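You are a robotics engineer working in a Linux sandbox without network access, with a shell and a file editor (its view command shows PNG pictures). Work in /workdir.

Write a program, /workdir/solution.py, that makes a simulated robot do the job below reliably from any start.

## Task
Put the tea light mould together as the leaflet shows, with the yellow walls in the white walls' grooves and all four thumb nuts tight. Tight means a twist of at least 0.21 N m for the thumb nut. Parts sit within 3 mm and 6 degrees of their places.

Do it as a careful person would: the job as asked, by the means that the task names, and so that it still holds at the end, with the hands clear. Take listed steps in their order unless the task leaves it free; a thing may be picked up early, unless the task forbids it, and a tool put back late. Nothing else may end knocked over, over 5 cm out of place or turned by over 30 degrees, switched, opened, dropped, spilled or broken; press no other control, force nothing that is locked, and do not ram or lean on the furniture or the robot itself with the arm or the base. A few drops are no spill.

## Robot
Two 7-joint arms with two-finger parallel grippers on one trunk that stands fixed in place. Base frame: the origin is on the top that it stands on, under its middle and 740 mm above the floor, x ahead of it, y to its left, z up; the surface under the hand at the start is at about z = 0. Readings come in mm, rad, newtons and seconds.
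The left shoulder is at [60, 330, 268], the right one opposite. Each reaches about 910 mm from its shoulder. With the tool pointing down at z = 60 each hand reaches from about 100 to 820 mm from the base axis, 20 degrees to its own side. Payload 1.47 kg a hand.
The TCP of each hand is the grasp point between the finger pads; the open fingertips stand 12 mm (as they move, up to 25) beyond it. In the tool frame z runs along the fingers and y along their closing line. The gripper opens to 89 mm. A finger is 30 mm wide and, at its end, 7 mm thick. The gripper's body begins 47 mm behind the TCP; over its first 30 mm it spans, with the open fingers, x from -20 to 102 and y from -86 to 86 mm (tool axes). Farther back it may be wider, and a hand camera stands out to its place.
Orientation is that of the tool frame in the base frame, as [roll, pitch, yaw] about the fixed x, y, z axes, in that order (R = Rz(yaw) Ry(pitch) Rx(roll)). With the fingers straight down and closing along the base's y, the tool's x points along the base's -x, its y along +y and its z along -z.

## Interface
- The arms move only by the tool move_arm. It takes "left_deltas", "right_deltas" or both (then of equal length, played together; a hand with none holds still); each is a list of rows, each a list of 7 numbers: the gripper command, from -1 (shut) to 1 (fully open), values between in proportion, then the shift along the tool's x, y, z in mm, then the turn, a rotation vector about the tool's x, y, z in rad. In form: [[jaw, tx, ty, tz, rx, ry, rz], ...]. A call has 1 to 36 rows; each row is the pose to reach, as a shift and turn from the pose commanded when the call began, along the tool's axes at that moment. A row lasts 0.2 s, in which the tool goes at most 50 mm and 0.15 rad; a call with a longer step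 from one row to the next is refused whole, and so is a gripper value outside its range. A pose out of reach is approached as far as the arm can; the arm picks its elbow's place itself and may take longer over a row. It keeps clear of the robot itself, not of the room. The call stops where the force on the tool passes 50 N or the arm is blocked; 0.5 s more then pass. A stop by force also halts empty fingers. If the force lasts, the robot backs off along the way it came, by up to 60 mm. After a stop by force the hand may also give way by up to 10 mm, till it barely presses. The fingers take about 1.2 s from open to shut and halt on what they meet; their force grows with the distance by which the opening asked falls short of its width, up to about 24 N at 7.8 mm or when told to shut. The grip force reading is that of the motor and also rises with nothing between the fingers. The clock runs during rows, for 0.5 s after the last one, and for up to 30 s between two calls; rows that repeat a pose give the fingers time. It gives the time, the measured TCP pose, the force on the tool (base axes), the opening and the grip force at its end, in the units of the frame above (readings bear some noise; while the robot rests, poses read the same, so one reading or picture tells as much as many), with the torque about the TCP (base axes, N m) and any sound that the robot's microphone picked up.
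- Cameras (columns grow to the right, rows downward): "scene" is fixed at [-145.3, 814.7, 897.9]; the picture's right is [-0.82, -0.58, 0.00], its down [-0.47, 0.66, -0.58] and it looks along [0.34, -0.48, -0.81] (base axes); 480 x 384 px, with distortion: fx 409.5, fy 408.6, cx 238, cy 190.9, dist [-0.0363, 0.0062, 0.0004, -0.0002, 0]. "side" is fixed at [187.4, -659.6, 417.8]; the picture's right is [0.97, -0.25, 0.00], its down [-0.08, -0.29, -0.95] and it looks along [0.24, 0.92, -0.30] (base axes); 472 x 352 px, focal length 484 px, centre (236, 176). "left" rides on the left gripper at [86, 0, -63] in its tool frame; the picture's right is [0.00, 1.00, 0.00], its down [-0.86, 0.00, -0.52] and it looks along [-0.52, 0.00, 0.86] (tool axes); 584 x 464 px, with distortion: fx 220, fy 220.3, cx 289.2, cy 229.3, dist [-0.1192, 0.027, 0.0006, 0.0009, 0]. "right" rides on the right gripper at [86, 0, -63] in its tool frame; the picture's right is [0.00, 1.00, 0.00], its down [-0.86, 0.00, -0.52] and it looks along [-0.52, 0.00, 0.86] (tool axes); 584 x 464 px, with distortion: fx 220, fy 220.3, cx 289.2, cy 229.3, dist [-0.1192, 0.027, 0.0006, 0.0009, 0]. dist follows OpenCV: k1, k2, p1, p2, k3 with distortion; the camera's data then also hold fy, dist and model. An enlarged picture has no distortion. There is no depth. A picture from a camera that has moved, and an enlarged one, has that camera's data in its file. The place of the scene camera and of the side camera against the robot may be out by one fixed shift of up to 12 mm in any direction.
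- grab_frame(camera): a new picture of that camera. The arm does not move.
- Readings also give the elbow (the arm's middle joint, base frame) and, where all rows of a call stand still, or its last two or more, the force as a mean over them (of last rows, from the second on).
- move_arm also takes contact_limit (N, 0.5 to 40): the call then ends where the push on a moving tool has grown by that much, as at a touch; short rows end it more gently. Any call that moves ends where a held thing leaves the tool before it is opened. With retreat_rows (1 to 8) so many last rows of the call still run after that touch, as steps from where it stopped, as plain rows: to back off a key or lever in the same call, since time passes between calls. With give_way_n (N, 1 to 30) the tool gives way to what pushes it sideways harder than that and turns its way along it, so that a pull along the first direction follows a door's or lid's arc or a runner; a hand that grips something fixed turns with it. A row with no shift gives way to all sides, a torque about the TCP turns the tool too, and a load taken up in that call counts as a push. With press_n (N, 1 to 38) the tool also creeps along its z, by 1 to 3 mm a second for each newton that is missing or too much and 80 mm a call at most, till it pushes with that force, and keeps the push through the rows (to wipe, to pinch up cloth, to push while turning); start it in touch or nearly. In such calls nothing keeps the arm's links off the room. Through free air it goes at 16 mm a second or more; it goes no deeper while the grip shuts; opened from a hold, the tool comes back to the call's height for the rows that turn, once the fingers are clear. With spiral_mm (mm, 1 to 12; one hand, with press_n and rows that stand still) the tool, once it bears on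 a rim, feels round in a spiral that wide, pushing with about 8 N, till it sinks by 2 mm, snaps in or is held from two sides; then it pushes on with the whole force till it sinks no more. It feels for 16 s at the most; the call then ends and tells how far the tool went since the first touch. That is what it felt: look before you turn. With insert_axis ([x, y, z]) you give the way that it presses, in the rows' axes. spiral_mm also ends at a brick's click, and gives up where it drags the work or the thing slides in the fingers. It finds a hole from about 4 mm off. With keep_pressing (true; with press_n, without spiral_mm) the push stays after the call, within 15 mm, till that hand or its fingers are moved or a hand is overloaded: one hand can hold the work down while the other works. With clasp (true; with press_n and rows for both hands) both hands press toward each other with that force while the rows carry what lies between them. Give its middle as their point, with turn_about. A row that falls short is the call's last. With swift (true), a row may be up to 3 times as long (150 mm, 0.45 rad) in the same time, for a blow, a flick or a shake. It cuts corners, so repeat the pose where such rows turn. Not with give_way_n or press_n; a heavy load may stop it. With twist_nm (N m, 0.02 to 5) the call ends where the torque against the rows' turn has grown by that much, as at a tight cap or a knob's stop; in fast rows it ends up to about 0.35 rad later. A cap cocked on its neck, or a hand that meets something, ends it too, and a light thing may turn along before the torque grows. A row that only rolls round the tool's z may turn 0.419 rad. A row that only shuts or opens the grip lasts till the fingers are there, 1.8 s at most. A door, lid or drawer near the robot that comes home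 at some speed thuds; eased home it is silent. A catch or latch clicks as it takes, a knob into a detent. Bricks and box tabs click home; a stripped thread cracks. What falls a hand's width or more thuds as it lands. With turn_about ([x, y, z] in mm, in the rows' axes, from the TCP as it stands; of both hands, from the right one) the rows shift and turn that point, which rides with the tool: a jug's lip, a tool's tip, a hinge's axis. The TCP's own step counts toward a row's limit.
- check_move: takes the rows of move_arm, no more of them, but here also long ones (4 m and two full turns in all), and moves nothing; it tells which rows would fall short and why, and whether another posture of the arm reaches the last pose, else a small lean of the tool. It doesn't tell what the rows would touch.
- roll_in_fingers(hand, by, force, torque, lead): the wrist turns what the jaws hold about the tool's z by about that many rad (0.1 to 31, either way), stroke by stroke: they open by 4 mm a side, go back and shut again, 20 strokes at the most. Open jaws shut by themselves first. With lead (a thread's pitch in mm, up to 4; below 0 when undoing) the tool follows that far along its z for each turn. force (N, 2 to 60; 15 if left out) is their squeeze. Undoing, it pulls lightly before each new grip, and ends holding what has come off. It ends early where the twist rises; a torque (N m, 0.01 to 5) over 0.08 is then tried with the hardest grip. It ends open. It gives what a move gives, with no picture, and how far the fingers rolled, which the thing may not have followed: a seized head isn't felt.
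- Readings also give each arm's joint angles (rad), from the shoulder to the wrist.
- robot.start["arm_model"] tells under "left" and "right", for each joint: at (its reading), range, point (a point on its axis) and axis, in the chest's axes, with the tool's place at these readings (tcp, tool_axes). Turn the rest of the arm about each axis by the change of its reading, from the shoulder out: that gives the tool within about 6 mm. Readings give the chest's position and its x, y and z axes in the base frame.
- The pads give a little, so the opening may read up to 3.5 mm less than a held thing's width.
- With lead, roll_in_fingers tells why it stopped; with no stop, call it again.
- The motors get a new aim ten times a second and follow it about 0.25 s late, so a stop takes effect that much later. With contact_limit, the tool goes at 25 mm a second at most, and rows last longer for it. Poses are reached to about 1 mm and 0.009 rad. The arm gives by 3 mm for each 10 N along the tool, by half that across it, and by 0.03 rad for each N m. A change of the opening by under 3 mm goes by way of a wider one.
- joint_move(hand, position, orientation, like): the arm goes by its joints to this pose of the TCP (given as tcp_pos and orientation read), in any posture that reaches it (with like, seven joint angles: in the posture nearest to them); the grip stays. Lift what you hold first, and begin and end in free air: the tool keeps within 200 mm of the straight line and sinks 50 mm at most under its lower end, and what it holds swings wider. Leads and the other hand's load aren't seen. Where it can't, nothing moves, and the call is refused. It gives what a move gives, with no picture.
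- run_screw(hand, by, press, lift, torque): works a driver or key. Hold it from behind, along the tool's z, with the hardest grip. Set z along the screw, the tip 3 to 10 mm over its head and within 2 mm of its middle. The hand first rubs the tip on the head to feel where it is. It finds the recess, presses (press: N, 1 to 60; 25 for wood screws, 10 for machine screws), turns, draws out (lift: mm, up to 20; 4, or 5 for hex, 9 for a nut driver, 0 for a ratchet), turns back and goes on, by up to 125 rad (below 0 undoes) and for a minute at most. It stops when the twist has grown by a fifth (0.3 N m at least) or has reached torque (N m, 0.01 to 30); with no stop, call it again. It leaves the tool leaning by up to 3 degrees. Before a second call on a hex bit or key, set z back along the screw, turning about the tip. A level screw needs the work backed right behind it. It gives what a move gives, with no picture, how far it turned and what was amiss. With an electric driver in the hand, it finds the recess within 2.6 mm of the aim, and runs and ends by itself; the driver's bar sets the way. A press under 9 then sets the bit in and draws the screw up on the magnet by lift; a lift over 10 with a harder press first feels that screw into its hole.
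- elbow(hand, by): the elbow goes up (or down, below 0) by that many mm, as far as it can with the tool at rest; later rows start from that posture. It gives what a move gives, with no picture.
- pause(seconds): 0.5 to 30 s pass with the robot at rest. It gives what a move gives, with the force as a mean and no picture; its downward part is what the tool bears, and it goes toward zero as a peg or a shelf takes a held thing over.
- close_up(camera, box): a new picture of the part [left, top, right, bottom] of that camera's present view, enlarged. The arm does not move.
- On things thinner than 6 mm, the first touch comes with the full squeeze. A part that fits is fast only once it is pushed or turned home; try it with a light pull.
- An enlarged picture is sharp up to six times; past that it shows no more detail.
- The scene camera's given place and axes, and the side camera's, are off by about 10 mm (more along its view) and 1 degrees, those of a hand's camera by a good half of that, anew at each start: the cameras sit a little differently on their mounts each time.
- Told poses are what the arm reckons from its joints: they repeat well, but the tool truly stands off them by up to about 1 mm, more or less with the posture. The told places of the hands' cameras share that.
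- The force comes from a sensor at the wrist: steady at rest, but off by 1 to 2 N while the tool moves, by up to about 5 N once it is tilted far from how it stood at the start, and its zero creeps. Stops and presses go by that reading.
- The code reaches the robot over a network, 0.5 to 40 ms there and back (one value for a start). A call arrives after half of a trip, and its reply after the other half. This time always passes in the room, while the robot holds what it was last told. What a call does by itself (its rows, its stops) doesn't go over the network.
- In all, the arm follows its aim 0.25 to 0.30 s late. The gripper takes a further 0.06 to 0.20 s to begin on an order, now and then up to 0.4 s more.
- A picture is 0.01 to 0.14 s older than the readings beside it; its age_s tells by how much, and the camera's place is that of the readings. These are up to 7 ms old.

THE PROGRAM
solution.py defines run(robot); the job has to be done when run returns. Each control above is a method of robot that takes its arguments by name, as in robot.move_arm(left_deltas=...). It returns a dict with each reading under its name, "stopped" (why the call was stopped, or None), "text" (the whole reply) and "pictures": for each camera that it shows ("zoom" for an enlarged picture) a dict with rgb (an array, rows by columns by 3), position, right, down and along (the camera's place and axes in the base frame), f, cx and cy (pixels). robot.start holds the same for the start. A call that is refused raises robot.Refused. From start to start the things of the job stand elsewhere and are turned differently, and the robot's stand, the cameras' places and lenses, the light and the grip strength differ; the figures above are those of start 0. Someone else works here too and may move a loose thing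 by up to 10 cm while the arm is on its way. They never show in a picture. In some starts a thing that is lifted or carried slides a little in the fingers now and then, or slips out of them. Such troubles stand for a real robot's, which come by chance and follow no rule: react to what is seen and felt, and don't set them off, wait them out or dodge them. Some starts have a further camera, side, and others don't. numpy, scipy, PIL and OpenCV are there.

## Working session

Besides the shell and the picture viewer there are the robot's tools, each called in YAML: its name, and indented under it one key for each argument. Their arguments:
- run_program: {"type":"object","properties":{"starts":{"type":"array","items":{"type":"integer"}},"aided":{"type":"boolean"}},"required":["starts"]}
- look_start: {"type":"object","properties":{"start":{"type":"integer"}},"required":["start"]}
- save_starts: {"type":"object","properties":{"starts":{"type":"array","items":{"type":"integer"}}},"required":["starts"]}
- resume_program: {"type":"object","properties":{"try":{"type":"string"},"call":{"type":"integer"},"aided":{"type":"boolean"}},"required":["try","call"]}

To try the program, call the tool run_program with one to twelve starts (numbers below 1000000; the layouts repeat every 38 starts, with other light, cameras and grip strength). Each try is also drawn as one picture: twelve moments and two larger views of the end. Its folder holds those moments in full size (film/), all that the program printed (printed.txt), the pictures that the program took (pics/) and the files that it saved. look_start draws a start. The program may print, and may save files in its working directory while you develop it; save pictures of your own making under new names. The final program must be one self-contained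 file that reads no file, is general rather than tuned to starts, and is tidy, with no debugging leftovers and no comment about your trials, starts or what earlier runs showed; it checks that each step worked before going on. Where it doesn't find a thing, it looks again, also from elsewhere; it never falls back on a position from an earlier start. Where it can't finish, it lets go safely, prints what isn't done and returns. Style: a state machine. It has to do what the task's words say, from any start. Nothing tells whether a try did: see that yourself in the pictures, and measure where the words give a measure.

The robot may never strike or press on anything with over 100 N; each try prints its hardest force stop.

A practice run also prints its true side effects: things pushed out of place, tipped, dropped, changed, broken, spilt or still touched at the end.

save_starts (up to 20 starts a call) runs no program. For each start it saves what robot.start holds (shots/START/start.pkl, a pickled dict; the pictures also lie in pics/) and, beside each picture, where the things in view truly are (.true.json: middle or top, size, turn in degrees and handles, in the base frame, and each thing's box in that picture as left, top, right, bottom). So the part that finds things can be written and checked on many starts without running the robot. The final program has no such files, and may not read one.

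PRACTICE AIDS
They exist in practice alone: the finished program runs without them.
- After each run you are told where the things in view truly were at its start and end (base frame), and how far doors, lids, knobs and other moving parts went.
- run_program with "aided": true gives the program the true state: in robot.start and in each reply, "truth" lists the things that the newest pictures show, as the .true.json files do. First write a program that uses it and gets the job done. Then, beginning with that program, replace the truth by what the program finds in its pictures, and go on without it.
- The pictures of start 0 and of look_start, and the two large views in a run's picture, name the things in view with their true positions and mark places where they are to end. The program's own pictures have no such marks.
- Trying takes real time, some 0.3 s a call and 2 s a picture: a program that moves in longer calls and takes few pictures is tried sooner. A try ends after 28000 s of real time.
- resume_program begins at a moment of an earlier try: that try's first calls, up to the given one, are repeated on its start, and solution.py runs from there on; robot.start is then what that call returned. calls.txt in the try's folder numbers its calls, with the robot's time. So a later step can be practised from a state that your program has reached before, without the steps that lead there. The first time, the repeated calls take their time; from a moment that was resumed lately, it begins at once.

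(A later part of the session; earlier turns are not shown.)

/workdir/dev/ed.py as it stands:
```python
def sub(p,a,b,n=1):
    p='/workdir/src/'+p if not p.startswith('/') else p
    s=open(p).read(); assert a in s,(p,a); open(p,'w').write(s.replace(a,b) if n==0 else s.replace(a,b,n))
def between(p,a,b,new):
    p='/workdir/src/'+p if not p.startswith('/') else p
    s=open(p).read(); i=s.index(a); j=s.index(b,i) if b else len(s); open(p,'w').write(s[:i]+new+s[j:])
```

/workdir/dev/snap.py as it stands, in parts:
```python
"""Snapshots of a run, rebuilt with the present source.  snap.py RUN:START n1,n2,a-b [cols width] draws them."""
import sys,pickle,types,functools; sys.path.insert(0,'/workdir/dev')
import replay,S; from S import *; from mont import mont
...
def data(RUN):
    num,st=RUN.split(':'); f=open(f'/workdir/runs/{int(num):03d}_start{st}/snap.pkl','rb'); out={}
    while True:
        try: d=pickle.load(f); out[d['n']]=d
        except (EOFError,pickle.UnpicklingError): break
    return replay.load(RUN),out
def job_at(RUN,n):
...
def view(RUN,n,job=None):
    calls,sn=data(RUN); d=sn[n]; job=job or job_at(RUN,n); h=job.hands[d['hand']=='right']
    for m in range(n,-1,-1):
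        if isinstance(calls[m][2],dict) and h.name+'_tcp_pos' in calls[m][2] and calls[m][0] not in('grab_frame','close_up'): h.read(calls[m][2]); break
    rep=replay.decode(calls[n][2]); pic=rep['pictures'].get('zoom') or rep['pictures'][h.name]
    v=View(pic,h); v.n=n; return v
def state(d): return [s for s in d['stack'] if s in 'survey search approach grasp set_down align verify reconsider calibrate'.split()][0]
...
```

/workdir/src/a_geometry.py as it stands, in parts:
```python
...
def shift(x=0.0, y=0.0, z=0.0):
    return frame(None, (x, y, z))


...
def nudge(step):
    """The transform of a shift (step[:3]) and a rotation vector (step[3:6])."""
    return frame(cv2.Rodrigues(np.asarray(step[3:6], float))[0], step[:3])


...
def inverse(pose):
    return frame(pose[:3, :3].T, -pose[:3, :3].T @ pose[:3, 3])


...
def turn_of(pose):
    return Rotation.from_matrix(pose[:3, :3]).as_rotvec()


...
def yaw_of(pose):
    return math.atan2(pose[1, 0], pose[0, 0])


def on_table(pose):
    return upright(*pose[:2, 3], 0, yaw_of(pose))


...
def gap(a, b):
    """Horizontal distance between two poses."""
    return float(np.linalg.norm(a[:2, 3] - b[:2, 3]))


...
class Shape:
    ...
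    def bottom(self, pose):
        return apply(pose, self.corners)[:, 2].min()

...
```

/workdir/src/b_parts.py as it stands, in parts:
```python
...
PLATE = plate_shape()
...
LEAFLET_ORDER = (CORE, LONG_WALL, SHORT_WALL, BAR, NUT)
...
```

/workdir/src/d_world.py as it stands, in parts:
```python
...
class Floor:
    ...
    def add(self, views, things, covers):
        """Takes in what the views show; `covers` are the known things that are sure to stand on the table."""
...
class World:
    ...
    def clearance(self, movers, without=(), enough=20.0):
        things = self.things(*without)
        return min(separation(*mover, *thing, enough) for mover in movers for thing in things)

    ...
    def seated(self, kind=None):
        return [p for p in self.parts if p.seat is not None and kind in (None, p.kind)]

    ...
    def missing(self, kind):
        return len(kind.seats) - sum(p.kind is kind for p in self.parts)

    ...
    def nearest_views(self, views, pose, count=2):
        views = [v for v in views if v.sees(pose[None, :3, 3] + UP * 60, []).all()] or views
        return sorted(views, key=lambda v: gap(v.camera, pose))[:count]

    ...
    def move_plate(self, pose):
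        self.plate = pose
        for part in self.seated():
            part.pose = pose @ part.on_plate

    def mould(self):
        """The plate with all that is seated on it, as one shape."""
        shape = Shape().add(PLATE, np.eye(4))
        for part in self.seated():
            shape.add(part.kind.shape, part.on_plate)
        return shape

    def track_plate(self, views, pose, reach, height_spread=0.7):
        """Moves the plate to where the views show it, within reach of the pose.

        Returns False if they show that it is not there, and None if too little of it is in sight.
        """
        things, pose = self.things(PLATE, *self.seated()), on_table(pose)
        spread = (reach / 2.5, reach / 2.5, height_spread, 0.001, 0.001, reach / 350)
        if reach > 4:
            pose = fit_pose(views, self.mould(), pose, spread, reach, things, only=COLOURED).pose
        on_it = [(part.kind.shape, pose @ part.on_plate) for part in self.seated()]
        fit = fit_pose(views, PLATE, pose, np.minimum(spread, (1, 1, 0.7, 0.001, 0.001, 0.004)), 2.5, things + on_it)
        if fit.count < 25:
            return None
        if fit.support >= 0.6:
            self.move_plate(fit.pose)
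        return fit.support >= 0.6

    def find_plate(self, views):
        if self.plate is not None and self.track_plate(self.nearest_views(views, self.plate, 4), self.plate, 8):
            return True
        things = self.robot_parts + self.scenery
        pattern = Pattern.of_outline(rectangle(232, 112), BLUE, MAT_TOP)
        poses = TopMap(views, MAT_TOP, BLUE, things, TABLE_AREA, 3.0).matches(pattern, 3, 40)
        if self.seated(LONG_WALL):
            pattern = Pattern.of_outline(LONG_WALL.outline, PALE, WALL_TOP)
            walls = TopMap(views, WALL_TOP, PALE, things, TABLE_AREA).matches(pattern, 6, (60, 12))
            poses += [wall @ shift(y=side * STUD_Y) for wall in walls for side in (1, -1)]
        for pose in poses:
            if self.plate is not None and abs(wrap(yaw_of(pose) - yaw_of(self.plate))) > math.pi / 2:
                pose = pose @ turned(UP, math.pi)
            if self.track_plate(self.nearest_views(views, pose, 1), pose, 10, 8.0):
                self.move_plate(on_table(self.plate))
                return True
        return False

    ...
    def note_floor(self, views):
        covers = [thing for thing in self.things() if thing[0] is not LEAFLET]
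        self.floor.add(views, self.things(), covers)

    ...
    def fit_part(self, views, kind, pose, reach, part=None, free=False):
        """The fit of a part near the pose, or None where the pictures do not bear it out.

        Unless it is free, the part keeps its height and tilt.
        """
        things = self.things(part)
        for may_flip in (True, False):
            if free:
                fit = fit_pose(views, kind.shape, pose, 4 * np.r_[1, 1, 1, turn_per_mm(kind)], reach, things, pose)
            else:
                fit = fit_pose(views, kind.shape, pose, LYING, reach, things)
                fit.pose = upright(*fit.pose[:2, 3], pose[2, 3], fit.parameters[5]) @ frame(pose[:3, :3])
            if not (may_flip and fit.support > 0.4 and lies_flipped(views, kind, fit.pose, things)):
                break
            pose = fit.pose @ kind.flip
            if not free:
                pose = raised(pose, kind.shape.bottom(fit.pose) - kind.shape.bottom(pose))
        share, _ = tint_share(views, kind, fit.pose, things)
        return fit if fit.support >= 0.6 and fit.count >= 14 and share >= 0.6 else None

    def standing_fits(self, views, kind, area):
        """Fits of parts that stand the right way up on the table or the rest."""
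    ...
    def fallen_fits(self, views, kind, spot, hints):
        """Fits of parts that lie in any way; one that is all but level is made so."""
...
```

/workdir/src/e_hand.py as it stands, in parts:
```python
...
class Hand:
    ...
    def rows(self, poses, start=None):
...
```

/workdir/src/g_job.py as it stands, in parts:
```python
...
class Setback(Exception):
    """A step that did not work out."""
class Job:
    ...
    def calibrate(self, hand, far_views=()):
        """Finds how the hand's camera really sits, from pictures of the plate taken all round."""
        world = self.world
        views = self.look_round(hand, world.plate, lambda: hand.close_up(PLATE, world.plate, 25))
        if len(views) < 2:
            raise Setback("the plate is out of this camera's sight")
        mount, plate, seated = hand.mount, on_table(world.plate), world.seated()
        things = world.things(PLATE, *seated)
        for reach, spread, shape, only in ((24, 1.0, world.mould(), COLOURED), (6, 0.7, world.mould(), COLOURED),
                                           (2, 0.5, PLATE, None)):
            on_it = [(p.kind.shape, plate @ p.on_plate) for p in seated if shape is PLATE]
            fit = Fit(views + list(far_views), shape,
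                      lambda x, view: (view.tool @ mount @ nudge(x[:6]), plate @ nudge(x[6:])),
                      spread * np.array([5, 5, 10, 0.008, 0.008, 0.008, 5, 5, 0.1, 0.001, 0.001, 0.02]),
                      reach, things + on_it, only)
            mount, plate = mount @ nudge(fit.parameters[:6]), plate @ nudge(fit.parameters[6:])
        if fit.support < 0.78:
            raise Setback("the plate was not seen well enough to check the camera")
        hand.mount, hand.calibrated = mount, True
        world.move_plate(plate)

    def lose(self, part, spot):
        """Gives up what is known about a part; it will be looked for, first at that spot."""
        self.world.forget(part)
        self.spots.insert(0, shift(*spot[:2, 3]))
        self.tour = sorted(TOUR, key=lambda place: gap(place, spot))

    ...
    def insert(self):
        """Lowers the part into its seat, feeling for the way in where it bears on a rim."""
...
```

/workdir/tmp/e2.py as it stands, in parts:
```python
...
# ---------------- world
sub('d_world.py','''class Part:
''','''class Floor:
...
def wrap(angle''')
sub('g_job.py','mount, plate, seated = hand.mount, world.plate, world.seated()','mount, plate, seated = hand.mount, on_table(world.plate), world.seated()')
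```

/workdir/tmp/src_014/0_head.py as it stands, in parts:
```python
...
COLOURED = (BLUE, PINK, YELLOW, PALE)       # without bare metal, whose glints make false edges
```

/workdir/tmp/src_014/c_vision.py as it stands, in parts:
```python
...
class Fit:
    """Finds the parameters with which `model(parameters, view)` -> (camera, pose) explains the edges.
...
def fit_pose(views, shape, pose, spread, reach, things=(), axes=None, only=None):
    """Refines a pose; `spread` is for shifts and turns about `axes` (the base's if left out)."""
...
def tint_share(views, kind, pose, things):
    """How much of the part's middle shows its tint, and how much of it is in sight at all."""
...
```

View /workdir/tmp/a.png

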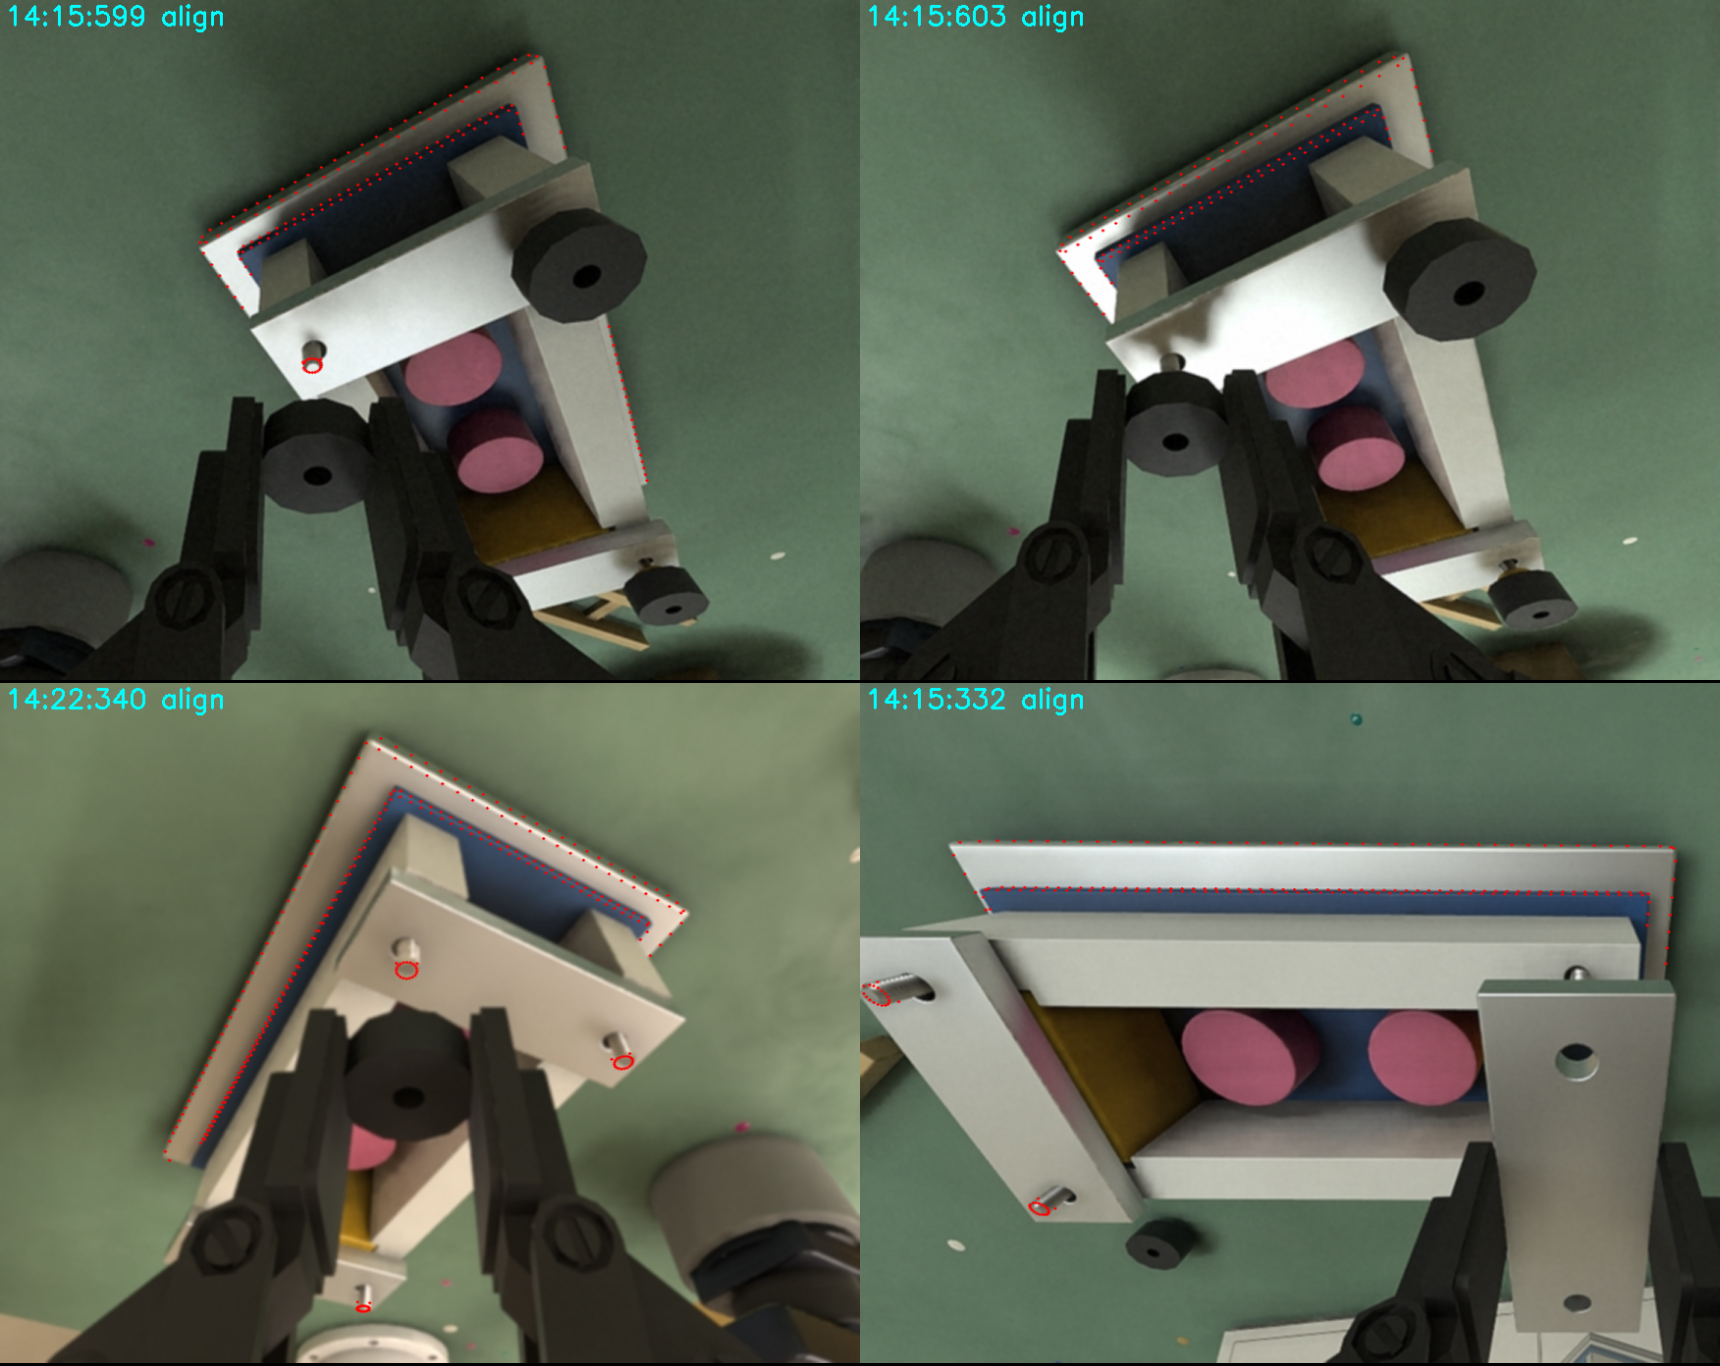

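```bash
cd /workdir && python3 - <<'E'
import sys; sys.path.insert(0,'/workdir/dev')
from ed import *
between('d_world.py','        things, pose = self.things(PLATE, *self.seated()), on_table(pose)','        if fit.count < 25:','''        things, starts = self.things(PLATE, *self.seated()), [on_table(pose)]
        spread = (reach / 2.5, reach / 2.5, height_spread, 0.001, 0.001, reach / 350)
        if reach > 4:
            starts.append(fit_pose(views, self.mould(), starts[0], spread, reach, things, only=COLOURED).pose)
        fine = np.minimum(spread, (1, 1, 0.7, 0.001, 0.001, 0.004))
        fit = max((fit_pose(views, PLATE, start, fine, 2.5, things + self.on_plate(start)) for start in starts),
                  key=lambda fit: fit.score)
''')
sub('d_world.py','''    def mould(self):''','''    def on_plate(self, pose):
        """The seated parts with the poses that they have if the plate has this one."""
        return [(part.kind.shape, pose @ part.on_plate) for part in self.seated()]

    def mould(self):''')
between('g_job.py','        mount, plate, seated = hand.mount','    def lose','''        if not world.calibrate(hand, views + list(far_views)):
            raise Setback("the plate was not seen well enough to check the camera")

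''')
sub('d_world.py','''    def find_plate(self''','''    def calibrate(self, hand, views):
        """Fits the camera's place on the hand, and the plate, to views of it from all round."""
        mount, plate = hand.mount, on_table(self.plate)
        things = self.things(PLATE, *self.seated())
        for reach, spread, shape, only in ((24, 1.0, self.mould(), COLOURED), (6, 0.7, self.mould(), COLOURED),
                                           (2, 0.5, PLATE, None)):
            fit = Fit(views, shape, lambda x, view: (view.tool @ mount @ nudge(x[:6]), plate @ nudge(x[6:])),
                      spread * np.array([5, 5, 10, 0.008, 0.008, 0.008, 5, 5, 0.1, 0.001, 0.001, 0.02]),
                      reach, things + self.on_plate(plate) * (shape is PLATE), only)
            mount, plate = mount @ nudge(fit.parameters[:6]), plate @ nudge(fit.parameters[6:])
        if fit.support >= 0.75:
            hand.mount, hand.calibrated = mount, True
            self.move_plate(plate)
        return hand.calibrated

    def find_plate(self''')
E
cat > tmp/t3.py <<'E'
import sys; sys.path.insert(0,'/workdir/dev')
from snap import *; import common
_F=S.Fit; fits=[]
class F2(_F):
    def __init__(s,*a,**k): _F.__init__(s,*a,**k); fits.append(s)
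S.Fit=F2
for RUN in sys.argv[1:]:
    calls,sn=data(RUN); rows=[]; plate=None; mounts={}; prev=None
    for name in ('left','right'):
        ns=[n for n in sorted(sn) if 'calibrate' in sn[n]['stack'] and sn[n]['hand']==name][:4]
        if not ns: continue
        job=job_at(RUN,ns[0]); h=job.hands[name=='right']; views=[view(RUN,n,job) for n in ns]
        if name=='left': views+=job.world.nearest_views([view(RUN,n,job) for n in sorted(sn)[:4]],job.world.plate,3)
        ok=job.world.calibrate(h,views); mounts[name]=h.mount; old=[sn[n]['mount'] for n in sorted(sn) if n>ns[-1] and sn[n]['hand']==name][0]
        print(RUN,name,ok,'seated',len(job.world.seated()),'sup %.2f'%fits[-1].support,'new-old',(inverse(old)@h.mount)[:3,3],1000*turn_of(inverse(old)@h.mount),'plate',job.world.plate[:3,3],1000*job.world.plate[2,:2])
    for n in sorted(sn):
        st=state(sn[n]); second=st=='align'==prev; prev=st
        if st not in('align','verify','reconsider'): continue
        job=job_at(RUN,n); w=job.world; job.hand.mount=mounts[job.hand.name]; v=view(RUN,n,job)
        if st=='verify' and job.part.seat is None: continue
        if st!='verify': job.part.pose=v.tool@sn[n]['in_hand']
        if plate is not None: w.move_plate(plate)
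        old=w.plate; fits.clear(); r=w.track_plate([v],w.plate,2 if second else 6 if st=='align' else 9); f=max(fits[-2:],key=lambda f:f.score); plate=w.plate
        rows.append((n,st[0]+'2'*second,v.hand.name[0],r,f.support,f.count,*(w.plate[:3,3]-old[:3,3])[:2],w.plate[2,3],*(1000*w.plate[2,:2]),1000*(yaw_of(w.plate)-yaw_of(old))))
    A=np.array([r[4:] for r in rows]); print(RUN,len(rows),'median',np.median(np.abs(A),0),'max',np.abs(A).max(0),'min sup',A[:,0].min())
    for r in rows:
        if not r[3] or r[4]<.75 or r[5]<45 or abs(r[8])>1.2 or max(abs(r[6]),abs(r[7]))>1.2: print('   ',r[:4],np.array(r[4:]))
E
(python3 tmp/t3.py 14:15 14:1 14:5 > tmp/o1.txt &  python3 tmp/t3.py 14:22 14:8 > tmp/o2.txt; wait); cat tmp/o1.txt tmp/o2.txt
```

```text
14:15 left True seated 0 sup 0.95 new-old [0. 0. 0.] [0. 0. 0.] plate [323.07  39.52  -0.03] [1.26 0.95]
14:15 right True seated 7 sup 0.92 new-old [-0.1   0.05  0.96] [2.95 0.26 2.86] plate [322.92  40.23   0.  ] [0.38 0.54]
14:15 43 median [  0.96 185.     0.28   0.29   0.31   0.22   0.3    1.65] max [  1.   396.     3.25   2.37   1.03   1.45   1.65   9.82] min sup 0.6515151515151515
    (213, 'a', 'l', True) [  0.95 195.    -1.47  -0.44   0.5   -0.09  -0.08  -2.96]
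    (332, 'a', 'l', True) [  0.86 140.     3.25  -0.36   1.03  -0.01  -0.41   6.57]
    (341, 'v', 'l', True) [  0.96 186.    -1.63   0.05   0.41  -0.28  -0.04   3.22]
    (400, 'a', 'l', True) [  0.99 178.    -1.94  -0.07  -0.1    0.08   0.12  -1.65]
    (434, 'v', 'l', True) [  0.97 139.     1.63  -0.48   0.93  -0.15  -0.17   4.52]
    (448, 'a', 'l', True) [  0.98 131.    -2.83  -0.36  -0.34  -0.29   0.52  -9.82]
    (586, 'a', 'r', True) [ 0.68 38.    0.87  0.35  0.7   0.04 -0.05  0.61]
    (592, 'r', 'r', True) [  0.65 132.     0.18   2.37   0.08  -0.24  -0.     7.85]
    (599, 'a', 'r', True) [  0.78 108.    -0.71  -1.44  -0.3    0.82   0.25  -5.53]
    (603, 'a2', 'r', True) [ 0.67 75.    0.27 -0.39  0.08  0.02  0.06  1.89]
14:1 left True seated 0 sup 0.93 new-old [0. 0. 0.] [0. 0. 0.] plate [299.22  26.01  -0.03] [ 0.36 -0.26]
14:1 18 median [  0.97 193.5    0.11   0.12   0.19   0.22   0.08   0.54] max [  1.   385.     0.49   0.65   0.53   0.64   0.82   3.32] min sup 0.8461538461538461
    (140, 'a2', 'l', True) [ 0.9  39.   -0.34  0.02 -0.2  -0.24 -0.06 -2.83]
    (157, 'a2', 'l', True) [ 0.9  39.    0.07  0.18 -0.19 -0.21 -0.02 -3.32]
    (174, 'a2', 'l', True) [ 0.85 39.   -0.25 -0.03 -0.2  -0.23 -0.05 -3.09]
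14:5 left True seated 0 sup 0.94 new-old [0. 0. 0.] [0. 0. 0.] plate [329.54 274.4   -0.02] [ 0.85 -0.05]
14:5 36 median [  0.95 179.     0.22   0.18   0.26   0.33   0.16   0.69] max [  1.   410.     0.96   0.8    0.74   1.63   1.45  11.  ] min sup 0.7295597484276729
    (166, 'a', 'l', True) [  0.73 159.     0.05   0.8    0.59   0.25   0.67   1.53]
14:22 left True seated 0 sup 0.93 new-old [0. 0. 0.] [0. 0. 0.] plate [246.61   6.4   -0.05] [ 1.79 -0.33]
14:22 right True seated 0 sup 0.98 new-old [ 0.01 -0.01 -0.06] [-0.12 -0.09  0.17] plate [246.82   5.93   0.  ] [1.34 0.17]
14:22 32 median [  0.96 198.     0.29   0.13   0.22   0.15   0.23   1.7 ] max [  1.   394.     1.83   0.88   1.02   0.83   1.65   8.34] min sup 0.7479674796747967
    (367, 'a', 'r', True) [ 1.   34.    1.83  0.1   0.23 -0.23  0.93 -5.94]
    (373, 'r', 'r', True) [  0.75 123.    -0.03   0.35   0.34   0.04  -0.04  -2.59]
    (380, 'a', 'r', True) [  0.77 189.    -1.65  -0.84  -0.54  -0.21  -0.07   2.02]
14:8 left True seated 0 sup 0.94 new-old [0. 0. 0.] [0. 0. 0.] plate [331.2  164.44   0.  ] [-0.72 -0.57]
14:8 right True seated 8 sup 0.96 new-old [ 0.21 -0.04 -0.42] [-1.18 -0.82 -0.61] plate [330.66 165.26   0.  ] [-0.64  3.56]
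14:8 27 median [  0.95 202.     0.13   0.21   0.23   0.17   0.19   1.3 ] max [  0.99 404.     1.51   0.52   0.66   1.75   1.04   2.93] min sup 0.8461538461538461
    (230, 'a', 'l', True) [  0.95 133.     1.51  -0.01  -0.47   0.15   0.15   1.21]
```

```bash
cd /workdir && cat dev/t_fall.py dev/views.py; python3 dev/tr.py 14:8 215 345 | head -20; python3 dev/tr.py 14:1 30 235 | head -24
```

```text
"""planner on fallen parts"""
from t_plan import *
def fallen(job,kind,rot,xy,yaw):
    w=job.world
    for k in LEAFLET_ORDER[:LEAFLET_ORDER.index(kind)]:
        for p in w.loose(k): p.seat=w.open_seats(k)[0]; p.on_plate=k.seats[p.seat]; p.pose=w.plate@p.on_plate; p.tight=True
    part=w.loose(kind)[0]
    pose=upright(*(part.pose[:2,3] if xy is None else xy),0,yaw_of(part.pose)+yaw)@rot; part.lay(raised(pose,-kind.shape.bottom(pose)))
    return part
H=math.pi/2
for s in map(int,sys.argv[1:]):
  for kind,rot in ((SHORT_WALL,turned(X_AXIS,H)),(LONG_WALL,turned(X_AXIS,H)),(CORE,turned(X_AXIS,H)),(CORE,turned(X_AXIS,2*H)),(NUT,turned(X_AXIS,H)),(NUT,turned(X_AXIS,2*H)),(BAR,turned(Y_AXIS,.2))):
    t0=time.time(); job=true_job(s); part=fallen(job,kind,rot,None,0)
    print(s,play(job,6,lambda:part.seat is not None),f'{time.time()-t0:.0f}s',flush=True)
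"""Draws the program's model over each picture of a run: views.py RUN first last [cols width]"""
import sys,os; sys.path.insert(0,'/workdir/dev')
import replay; from mont import mont
import S; from S import *
RUN=sys.argv[1]
if os.environ.get('OWN'):
    num,st=RUN.split(':'); import glob
    src=open(glob.glob(f'/workdir/runs/{int(num):03d}_start{st}/solution.py')[0]).read(); exec(src[:src.index('# ---- development')],S.__dict__); from S import *
if os.environ.get('HOOK'): exec(open(os.environ['HOOK']).read(),S.__dict__)
calls=replay.load(RUN); a,b=int(sys.argv[2]),int(sys.argv[3])
P=replay.Player(calls); job=Job(P); pending=[]; ims=[]
def flush():
    while pending:
        n,v=pending.pop(0)
        im=draw(v,[(sh,p,(0,0,255)) for sh,p in job.world.things() if len(sh._samples)],1.5,job.world.things() if False else ())
        cv2.putText(im,str(n),(5,25),0,.9,(255,255,0),2); ims.append(im)
vi=View.__init__
def init(s,*x):
    vi(s,*x)
    if a<=P.n<=b: pending.append((P.n,s))
View.__init__=init
fo=Hand.follow
def follow(s,*x,**k):
    flush()
    if P.n>b: raise replay.End('done')
    return fo(s,*x,**k)
Hand.follow=follow
fi=Fit.__init__
def finit(s,views,shape,model,spread,reach,*x,**k):
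    fi(s,views,shape,model,spread,reach,*x,**k)
    if a<=P.n<=b and os.environ.get('FITS'):
        nm=[n for n,q in globals().items() if q is shape or getattr(q,'shape',None) is shape]
        print(P.n,nm[0] if nm else '?',reach,f'sup {s.support:.2f} score {s.score:.2f} n {s.count}',s.parameters[:3],1000*s.parameters[3:6],s.parameters[6:] if len(s.parameters)>6 else '')
Fit.__init__=finit
try: job.run()
except replay.End as e: print('end',e)
flush()
cols=int(sys.argv[4]) if len(sys.argv)>4 else 3
if ims: mont(ims[:cols*4],'/workdir/tmp/a.png',cols,int(sys.argv[5]) if len(sys.argv)>5 else 600)
n216 t275 cpu0.1 choose left B(286,-101,16) -> 1 [331.  73.  86.] cost 3.9 lean 0.00 open 52
n235 t296 cpu0.0 insert -> release h -0.6
n239 t303 cpu8.4 choose left N(439,100,8) -> 1 [369.  73.  97.] cost 1.2 lean 0.00 open 43
n240 t303 cpu0.2 approach -> choose
n244 t317 cpu7.5 search -> choose C#0(331,198,30) C#1(331,130,30) L#0(369,164,40) L#1(293,164,40) S#1(331,87,41) S#0(332,241,40) B#1(331,72,65) B#0(332,256,64) N(439,100,8) N(122,-17,8) N(431,-52,8) N(314,170,37 up [0.71 0.04 0.7 ]) missing [0, 0, 0, 0, 0] scenery 3 rest 1
n261 t336 cpu27.1 choose left N(439,100,8) -> 1 [369.  73.  97.] cost 1.2 lean 0.00 open 43
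n262 t336 cpu0.2 approach -> choose
n266 t372 cpu4.4 search -> choose N(320,167,37 up [0.71 0.   0.7 ]) missing [0, 0, 0, 0, 0] scenery 3 rest 1
n283 t391 cpu28.8 choose left N(320,167,37 up [0.71 0.   0.7 ]) -> None [ 452. -145.   37.] cost 43.9 lean 0.13 open 43
n284 t391 cpu0.1 approach -> EXC Setback('the N is not where it was')
n290 t430 cpu4.8 search -> choose  missing [0, 0, 0, 0, 1] scenery 3 rest 1
n307 t448 cpu4.1 search -> choose  missing [0, 0, 0, 0, 1] scenery 3 rest 1
n324 t469 cpu5.0 search -> choose N(26,46,84 up [-0.18 -0.98 -0.  ]) missing [0, 0, 0, 0, 0] scenery 3 rest 1
n341 t490 cpu22.4 choose left N(439,100,8) -> 1 [369.  72.  96.] cost 1.2 lean 0.00 open 43
n36 t44 cpu4.8 search -> choose C(429,121,10) C(137,100,10) L(291,331,20) L(236,250,20) S(391,208,20) S(358,425,20) B(195,-154,16) B(185,-228,16) N(466,-250,8) N(317,-192,8) N(84,-50,8) N(386,-228,8) missing [0, 0, 0, 0, 0] scenery 3 rest 1
n53 t74 cpu1.0 choose left C(429,121,10) -> 0 [304.  60.  47.] cost 0.7 lean 0.00 open 56
n72 t99 cpu0.0 insert -> release h 0.1
n76 t105 cpu0.3 choose left C(137,100,10) -> 1 [295.  -8.  47.] cost 0.7 lean 0.00 open 56
n95 t123 cpu0.0 insert -> release h 0.3
n99 t129 cpu0.6 choose left L(291,331,20) -> 1 [261.  31.  66.] cost 3.7 lean 0.00 open 36
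n118 t149 cpu0.0 insert -> release h -0.1
n122 t158 cpu0.2 choose left L(237,249,20) -> 0 [337.  21.  69.] cost 4.1 lean -0.25 open 36
n134 t174 cpu0.2 align -> EXC Setback('the plate is not where it was')
n141 t179 cpu0.2 reconsider -> carry left L(337,20,226) -> 0 [337.  22.  74.] cost 4.1 lean -0.25 open 36
n151 t186 cpu0.2 align -> EXC Setback('the plate is not where it was')
n158 t191 cpu0.2 reconsider -> carry left L(337,21,225) -> 0 [335.  22.  74.] cost 4.1 lean -0.25 open 36
n168 t198 cpu0.2 align -> EXC Setback('the plate is not where it was')
n175 t203 cpu0.3 reconsider -> carry left L(337,21,226) -> None [219. 520.  54.] cost 4.1 lean -0.25 open 36
n191 t221 cpu0.1 verify -> EXC Setback('the L is not seen where it was left')
n194 t224 cpu4.8 search -> choose C#0(303,59,29) C#1(294,-9,29) L#1(261,30,40) missing [0, 1, 0, 0, 0] scenery 3 rest 1
n211 t243 cpu5.7 search -> choose L(491,46,37 up [-0.01 -0.66  0.75]) missing [0, 0, 0, 0, 0] scenery 3 rest 1
n228 t265 cpu0.1 choose -> EXC Setback('no L within sight and reach')
n230 t273 cpu0.6 survey -> choose  missing [0, 0, 0, 0, 0] scenery 3 rest 1
```

```bash
cd /workdir && cat > dev/t_search.py <<'E'
"""t_search.py RUN:START:n(first picture or earlier)[:KIND]  : fits of the any-pose search, with statistics"""
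import sys,time; sys.path.insert(0,'/workdir/dev')
from snap import *
def search_views(RUN,n):
    calls,sn=data(RUN); ns=[]
    for m in sorted(sn):
        if m>=n:
            if state(sn[m])=='search' and 'calibrate' not in sn[m]['stack'] and len(ns)<4: ns.append(m)
            elif ns: break
    job=job_at(RUN,ns[0]); views=[view(RUN,m,job) for m in ns]; job.world.note_floor(views)
    return job,views,shift(*np.mean([v.tool[:2,3] for v in views],0))
def stats(w,views,kind,f):
    th=w.things(); per=[tint_share([v],kind,f.pose,th) for v in views]
    return f"{f.pose[:3,3].round()} up{f.pose[2,:3]} sup {f.support:.2f} sc {f.score:.2f} n {f.count} merit {f.merit:.1f} bot {kind.shape.bottom(f.pose):.1f} clear {w.clearance([(kind.shape,f.pose)]):.1f} "+' '.join('%.2f/%.1f'%p for p in per)
if __name__=='__main__':
  for a in sys.argv[1:]:
    r,s,n,*k=a.split(':'); job,views,spot=search_views(r+':'+s,int(n)); w=job.world
    for kind in LEAFLET_ORDER:
        if w.missing(kind) or k and getattr(S,k[0]) is kind:
            if k: w.parts=[p for p in w.parts if p.kind is not kind or p.seat is not None]
            w.tumbled.add(kind); print(a,kind.name,len(views),spot[:2,3].round())
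            st=w.standing_fits(views,kind,(spot[:2,3]-260,spot[:2,3]+260))
            for f in st: print('  standing',stats(w,views,kind,f))
            seen=[]
            for f in sorted(w.fallen_fits(views,kind,spot,[]),key=lambda f:-f.merit):
                if all(gap(f.pose,p)>6 for p in seen): print('  any     ',stats(w,views,kind,f)); seen.append(f.pose)
E
sed -i 's/fit.count >= 14 and share >= 0.6/fit.count >= 14 and share >= 0.45/' src/d_world.py
(python3 dev/t_search.py 14:1:36 14:1:211 14:15:497 14:15:523 14:22:36 14:31:50 > tmp/o1.txt &  python3 dev/t_search.py 14:8:244:NUT 14:8:324 14:22:116 14:15:350:NUT 14:5:251:NUT > tmp/o2.txt; wait); cat tmp/o1.txt tmp/o2.txt
```

```text
14:1:36 thumb nut 4 [ 379. -225.]
  standing [ 386. -228.    8.] up[0. 0. 1.] sup 0.95 sc 0.68 n 120 merit 7.5 bot 0.0 clear 20.0 0.95/1.0 0.99/1.0 0.96/0.3 0.79/1.0
  standing [ 193. -211.    8.] up[0. 0. 1.] sup 0.60 sc 0.25 n 25 merit 1.2 bot 0.0 clear -3.0 0.00/0.0 0.86/0.3 0.00/0.0 0.92/0.3
  any      [ 386. -228.    8.] up[ 0. -0.  1.] sup 0.97 sc 0.69 n 190 merit 9.5 bot 0.0 clear 20.0 0.95/1.0 0.99/1.0 0.95/0.3 0.79/1.0
14:1:211 long wall 4 [281. 153.]
  standing [246.  45.  20.] up[0. 0. 1.] sup 0.66 sc 0.63 n 83 merit 5.7 bot 0.0 clear -9.6 0.11/0.1 1.00/0.2 0.00/0.0 0.00/0.0
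14:15:497 thumb nut 4 [ 443. -108.]
  standing [ 441. -176.    8.] up[0. 0. 1.] sup 0.97 sc 0.64 n 120 merit 7.0 bot 0.0 clear 20.0 0.70/1.0 0.79/1.0 0.82/1.0 0.78/1.0
  any      [ 438. -176.    7.] up[ 0.67 -0.53  0.52] sup 0.70 sc 0.42 n 240 merit 6.5 bot -6.2 clear 20.0 0.74/1.0 0.83/1.0 0.81/1.0 0.79/1.0
  any      [303. -23.  54.] up[-0.32  0.94  0.13] sup 0.82 sc 0.37 n 67 merit 3.0 bot 39.9 clear -1.7 0.93/0.6 0.93/1.0 0.00/0.0 0.71/0.5
14:15:523 thumb nut 4 [312.  54.]
  standing [ 441. -176.    8.] up[0. 0. 1.] sup 1.00 sc 0.78 n 120 merit 8.6 bot 0.0 clear 20.0 0.97/1.0 0.00/0.0 0.00/0.0 0.94/1.0
  any      [ 441. -176.    8.] up[0. 0. 1.] sup 1.00 sc 0.79 n 120 merit 9.0 bot 0.0 clear 20.0 0.98/1.0 0.00/0.0 0.00/0.0 0.94/1.0
14:22:36 thumb nut 4 [ 379. -224.]
  standing [ 144. -379.    8.] up[0. 0. 1.] sup 0.92 sc 0.62 n 60 merit 4.8 bot 0.0 clear 16.5 0.00/0.0 0.76/1.0 0.74/1.0 0.00/0.0
14:31:50 mould core 4 [152. -66.]
  standing [181. -27.  10.] up[-0.  0. -1.] sup 0.94 sc 0.77 n 93 merit 7.4 bot 0.0 clear 2.0 1.00/1.0 1.00/1.0 1.00/1.0 1.00/1.0
  any      [181. -27.  10.] up[-0.  0. -1.] sup 0.96 sc 0.77 n 194 merit 11.7 bot 0.0 clear 1.9 1.00/1.0 1.00/1.0 1.00/1.0 1.00/1.0
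14:8:244:NUT thumb nut 4 [437. -47.]
  standing [440. 100.   8.] up[0. 0. 1.] sup 0.97 sc 0.77 n 120 merit 8.4 bot 0.0 clear 20.0 1.00/0.8 0.97/1.0 0.00/0.0 0.97/1.0
  standing [431. -52.   8.] up[0. 0. 1.] sup 0.99 sc 0.74 n 120 merit 8.1 bot 0.0 clear 20.0 0.94/1.0 0.71/1.0 0.98/1.0 0.98/1.0
  standing [ 398. -200.    8.] up[0. 0. 1.] sup 0.98 sc 0.68 n 120 merit 7.5 bot 0.0 clear 20.0 0.00/0.0 0.77/1.0 0.68/1.0 0.90/1.0
  any      [439. 100.   8.] up[-0.  0.  1.] sup 0.98 sc 0.75 n 167 merit 10.2 bot 0.0 clear 20.0 1.00/0.9 0.97/1.0 0.00/0.0 0.97/1.0
14:8:324 thumb nut 4 [245. 143.]
14:22:116 thumb nut 4 [ 270. -412.]
  standing [ 146. -378.    8.] up[0. 0. 1.] sup 0.94 sc 0.66 n 120 merit 7.2 bot 0.0 clear 17.2 0.78/0.6 0.91/1.0 0.83/1.0 0.95/1.0
  any      [ 146. -378.    8.] up[-0.  0.  1.] sup 0.87 sc 0.62 n 207 merit 9.4 bot 0.0 clear 17.4 0.77/0.6 0.91/1.0 0.84/1.0 0.94/1.0
14:15:350:NUT thumb nut 4 [432. -83.]
  standing [ 447. -110.    8.] up[0. 0. 1.] sup 0.99 sc 0.72 n 120 merit 7.9 bot 0.0 clear 20.0 0.95/1.0 1.00/1.0 0.71/1.0 0.91/1.0
  standing [ 209. -245.    8.] up[0. 0. 1.] sup 0.97 sc 0.73 n 120 merit 7.9 bot 0.0 clear 20.0 0.00/0.0 0.00/0.0 0.87/1.0 0.91/1.0
  any      [ 447. -110.    8.] up[ 0. -0.  1.] sup 0.99 sc 0.72 n 240 merit 11.2 bot 0.0 clear 20.0 0.95/1.0 1.00/1.0 0.71/1.0 0.91/1.0
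14:5:251:NUT thumb nut 4 [494.   5.]
  standing [484. 109.   8.] up[0. 0. 1.] sup 0.94 sc 0.75 n 120 merit 8.2 bot 0.0 clear 20.0 0.97/1.0 0.96/0.5 0.99/1.0 1.00/1.0
  standing [489.  -1.   8.] up[0. 0. 1.] sup 0.98 sc 0.67 n 120 merit 7.4 bot 0.0 clear 20.0 0.97/1.0 0.98/1.0 0.70/1.0 0.98/1.0
  any      [484. 109.   8.] up[-0.  0.  1.] sup 0.97 sc 0.78 n 212 merit 11.9 bot 0.0 clear 20.0 0.97/1.0 0.96/0.5 0.99/1.0 1.00/1.0
```

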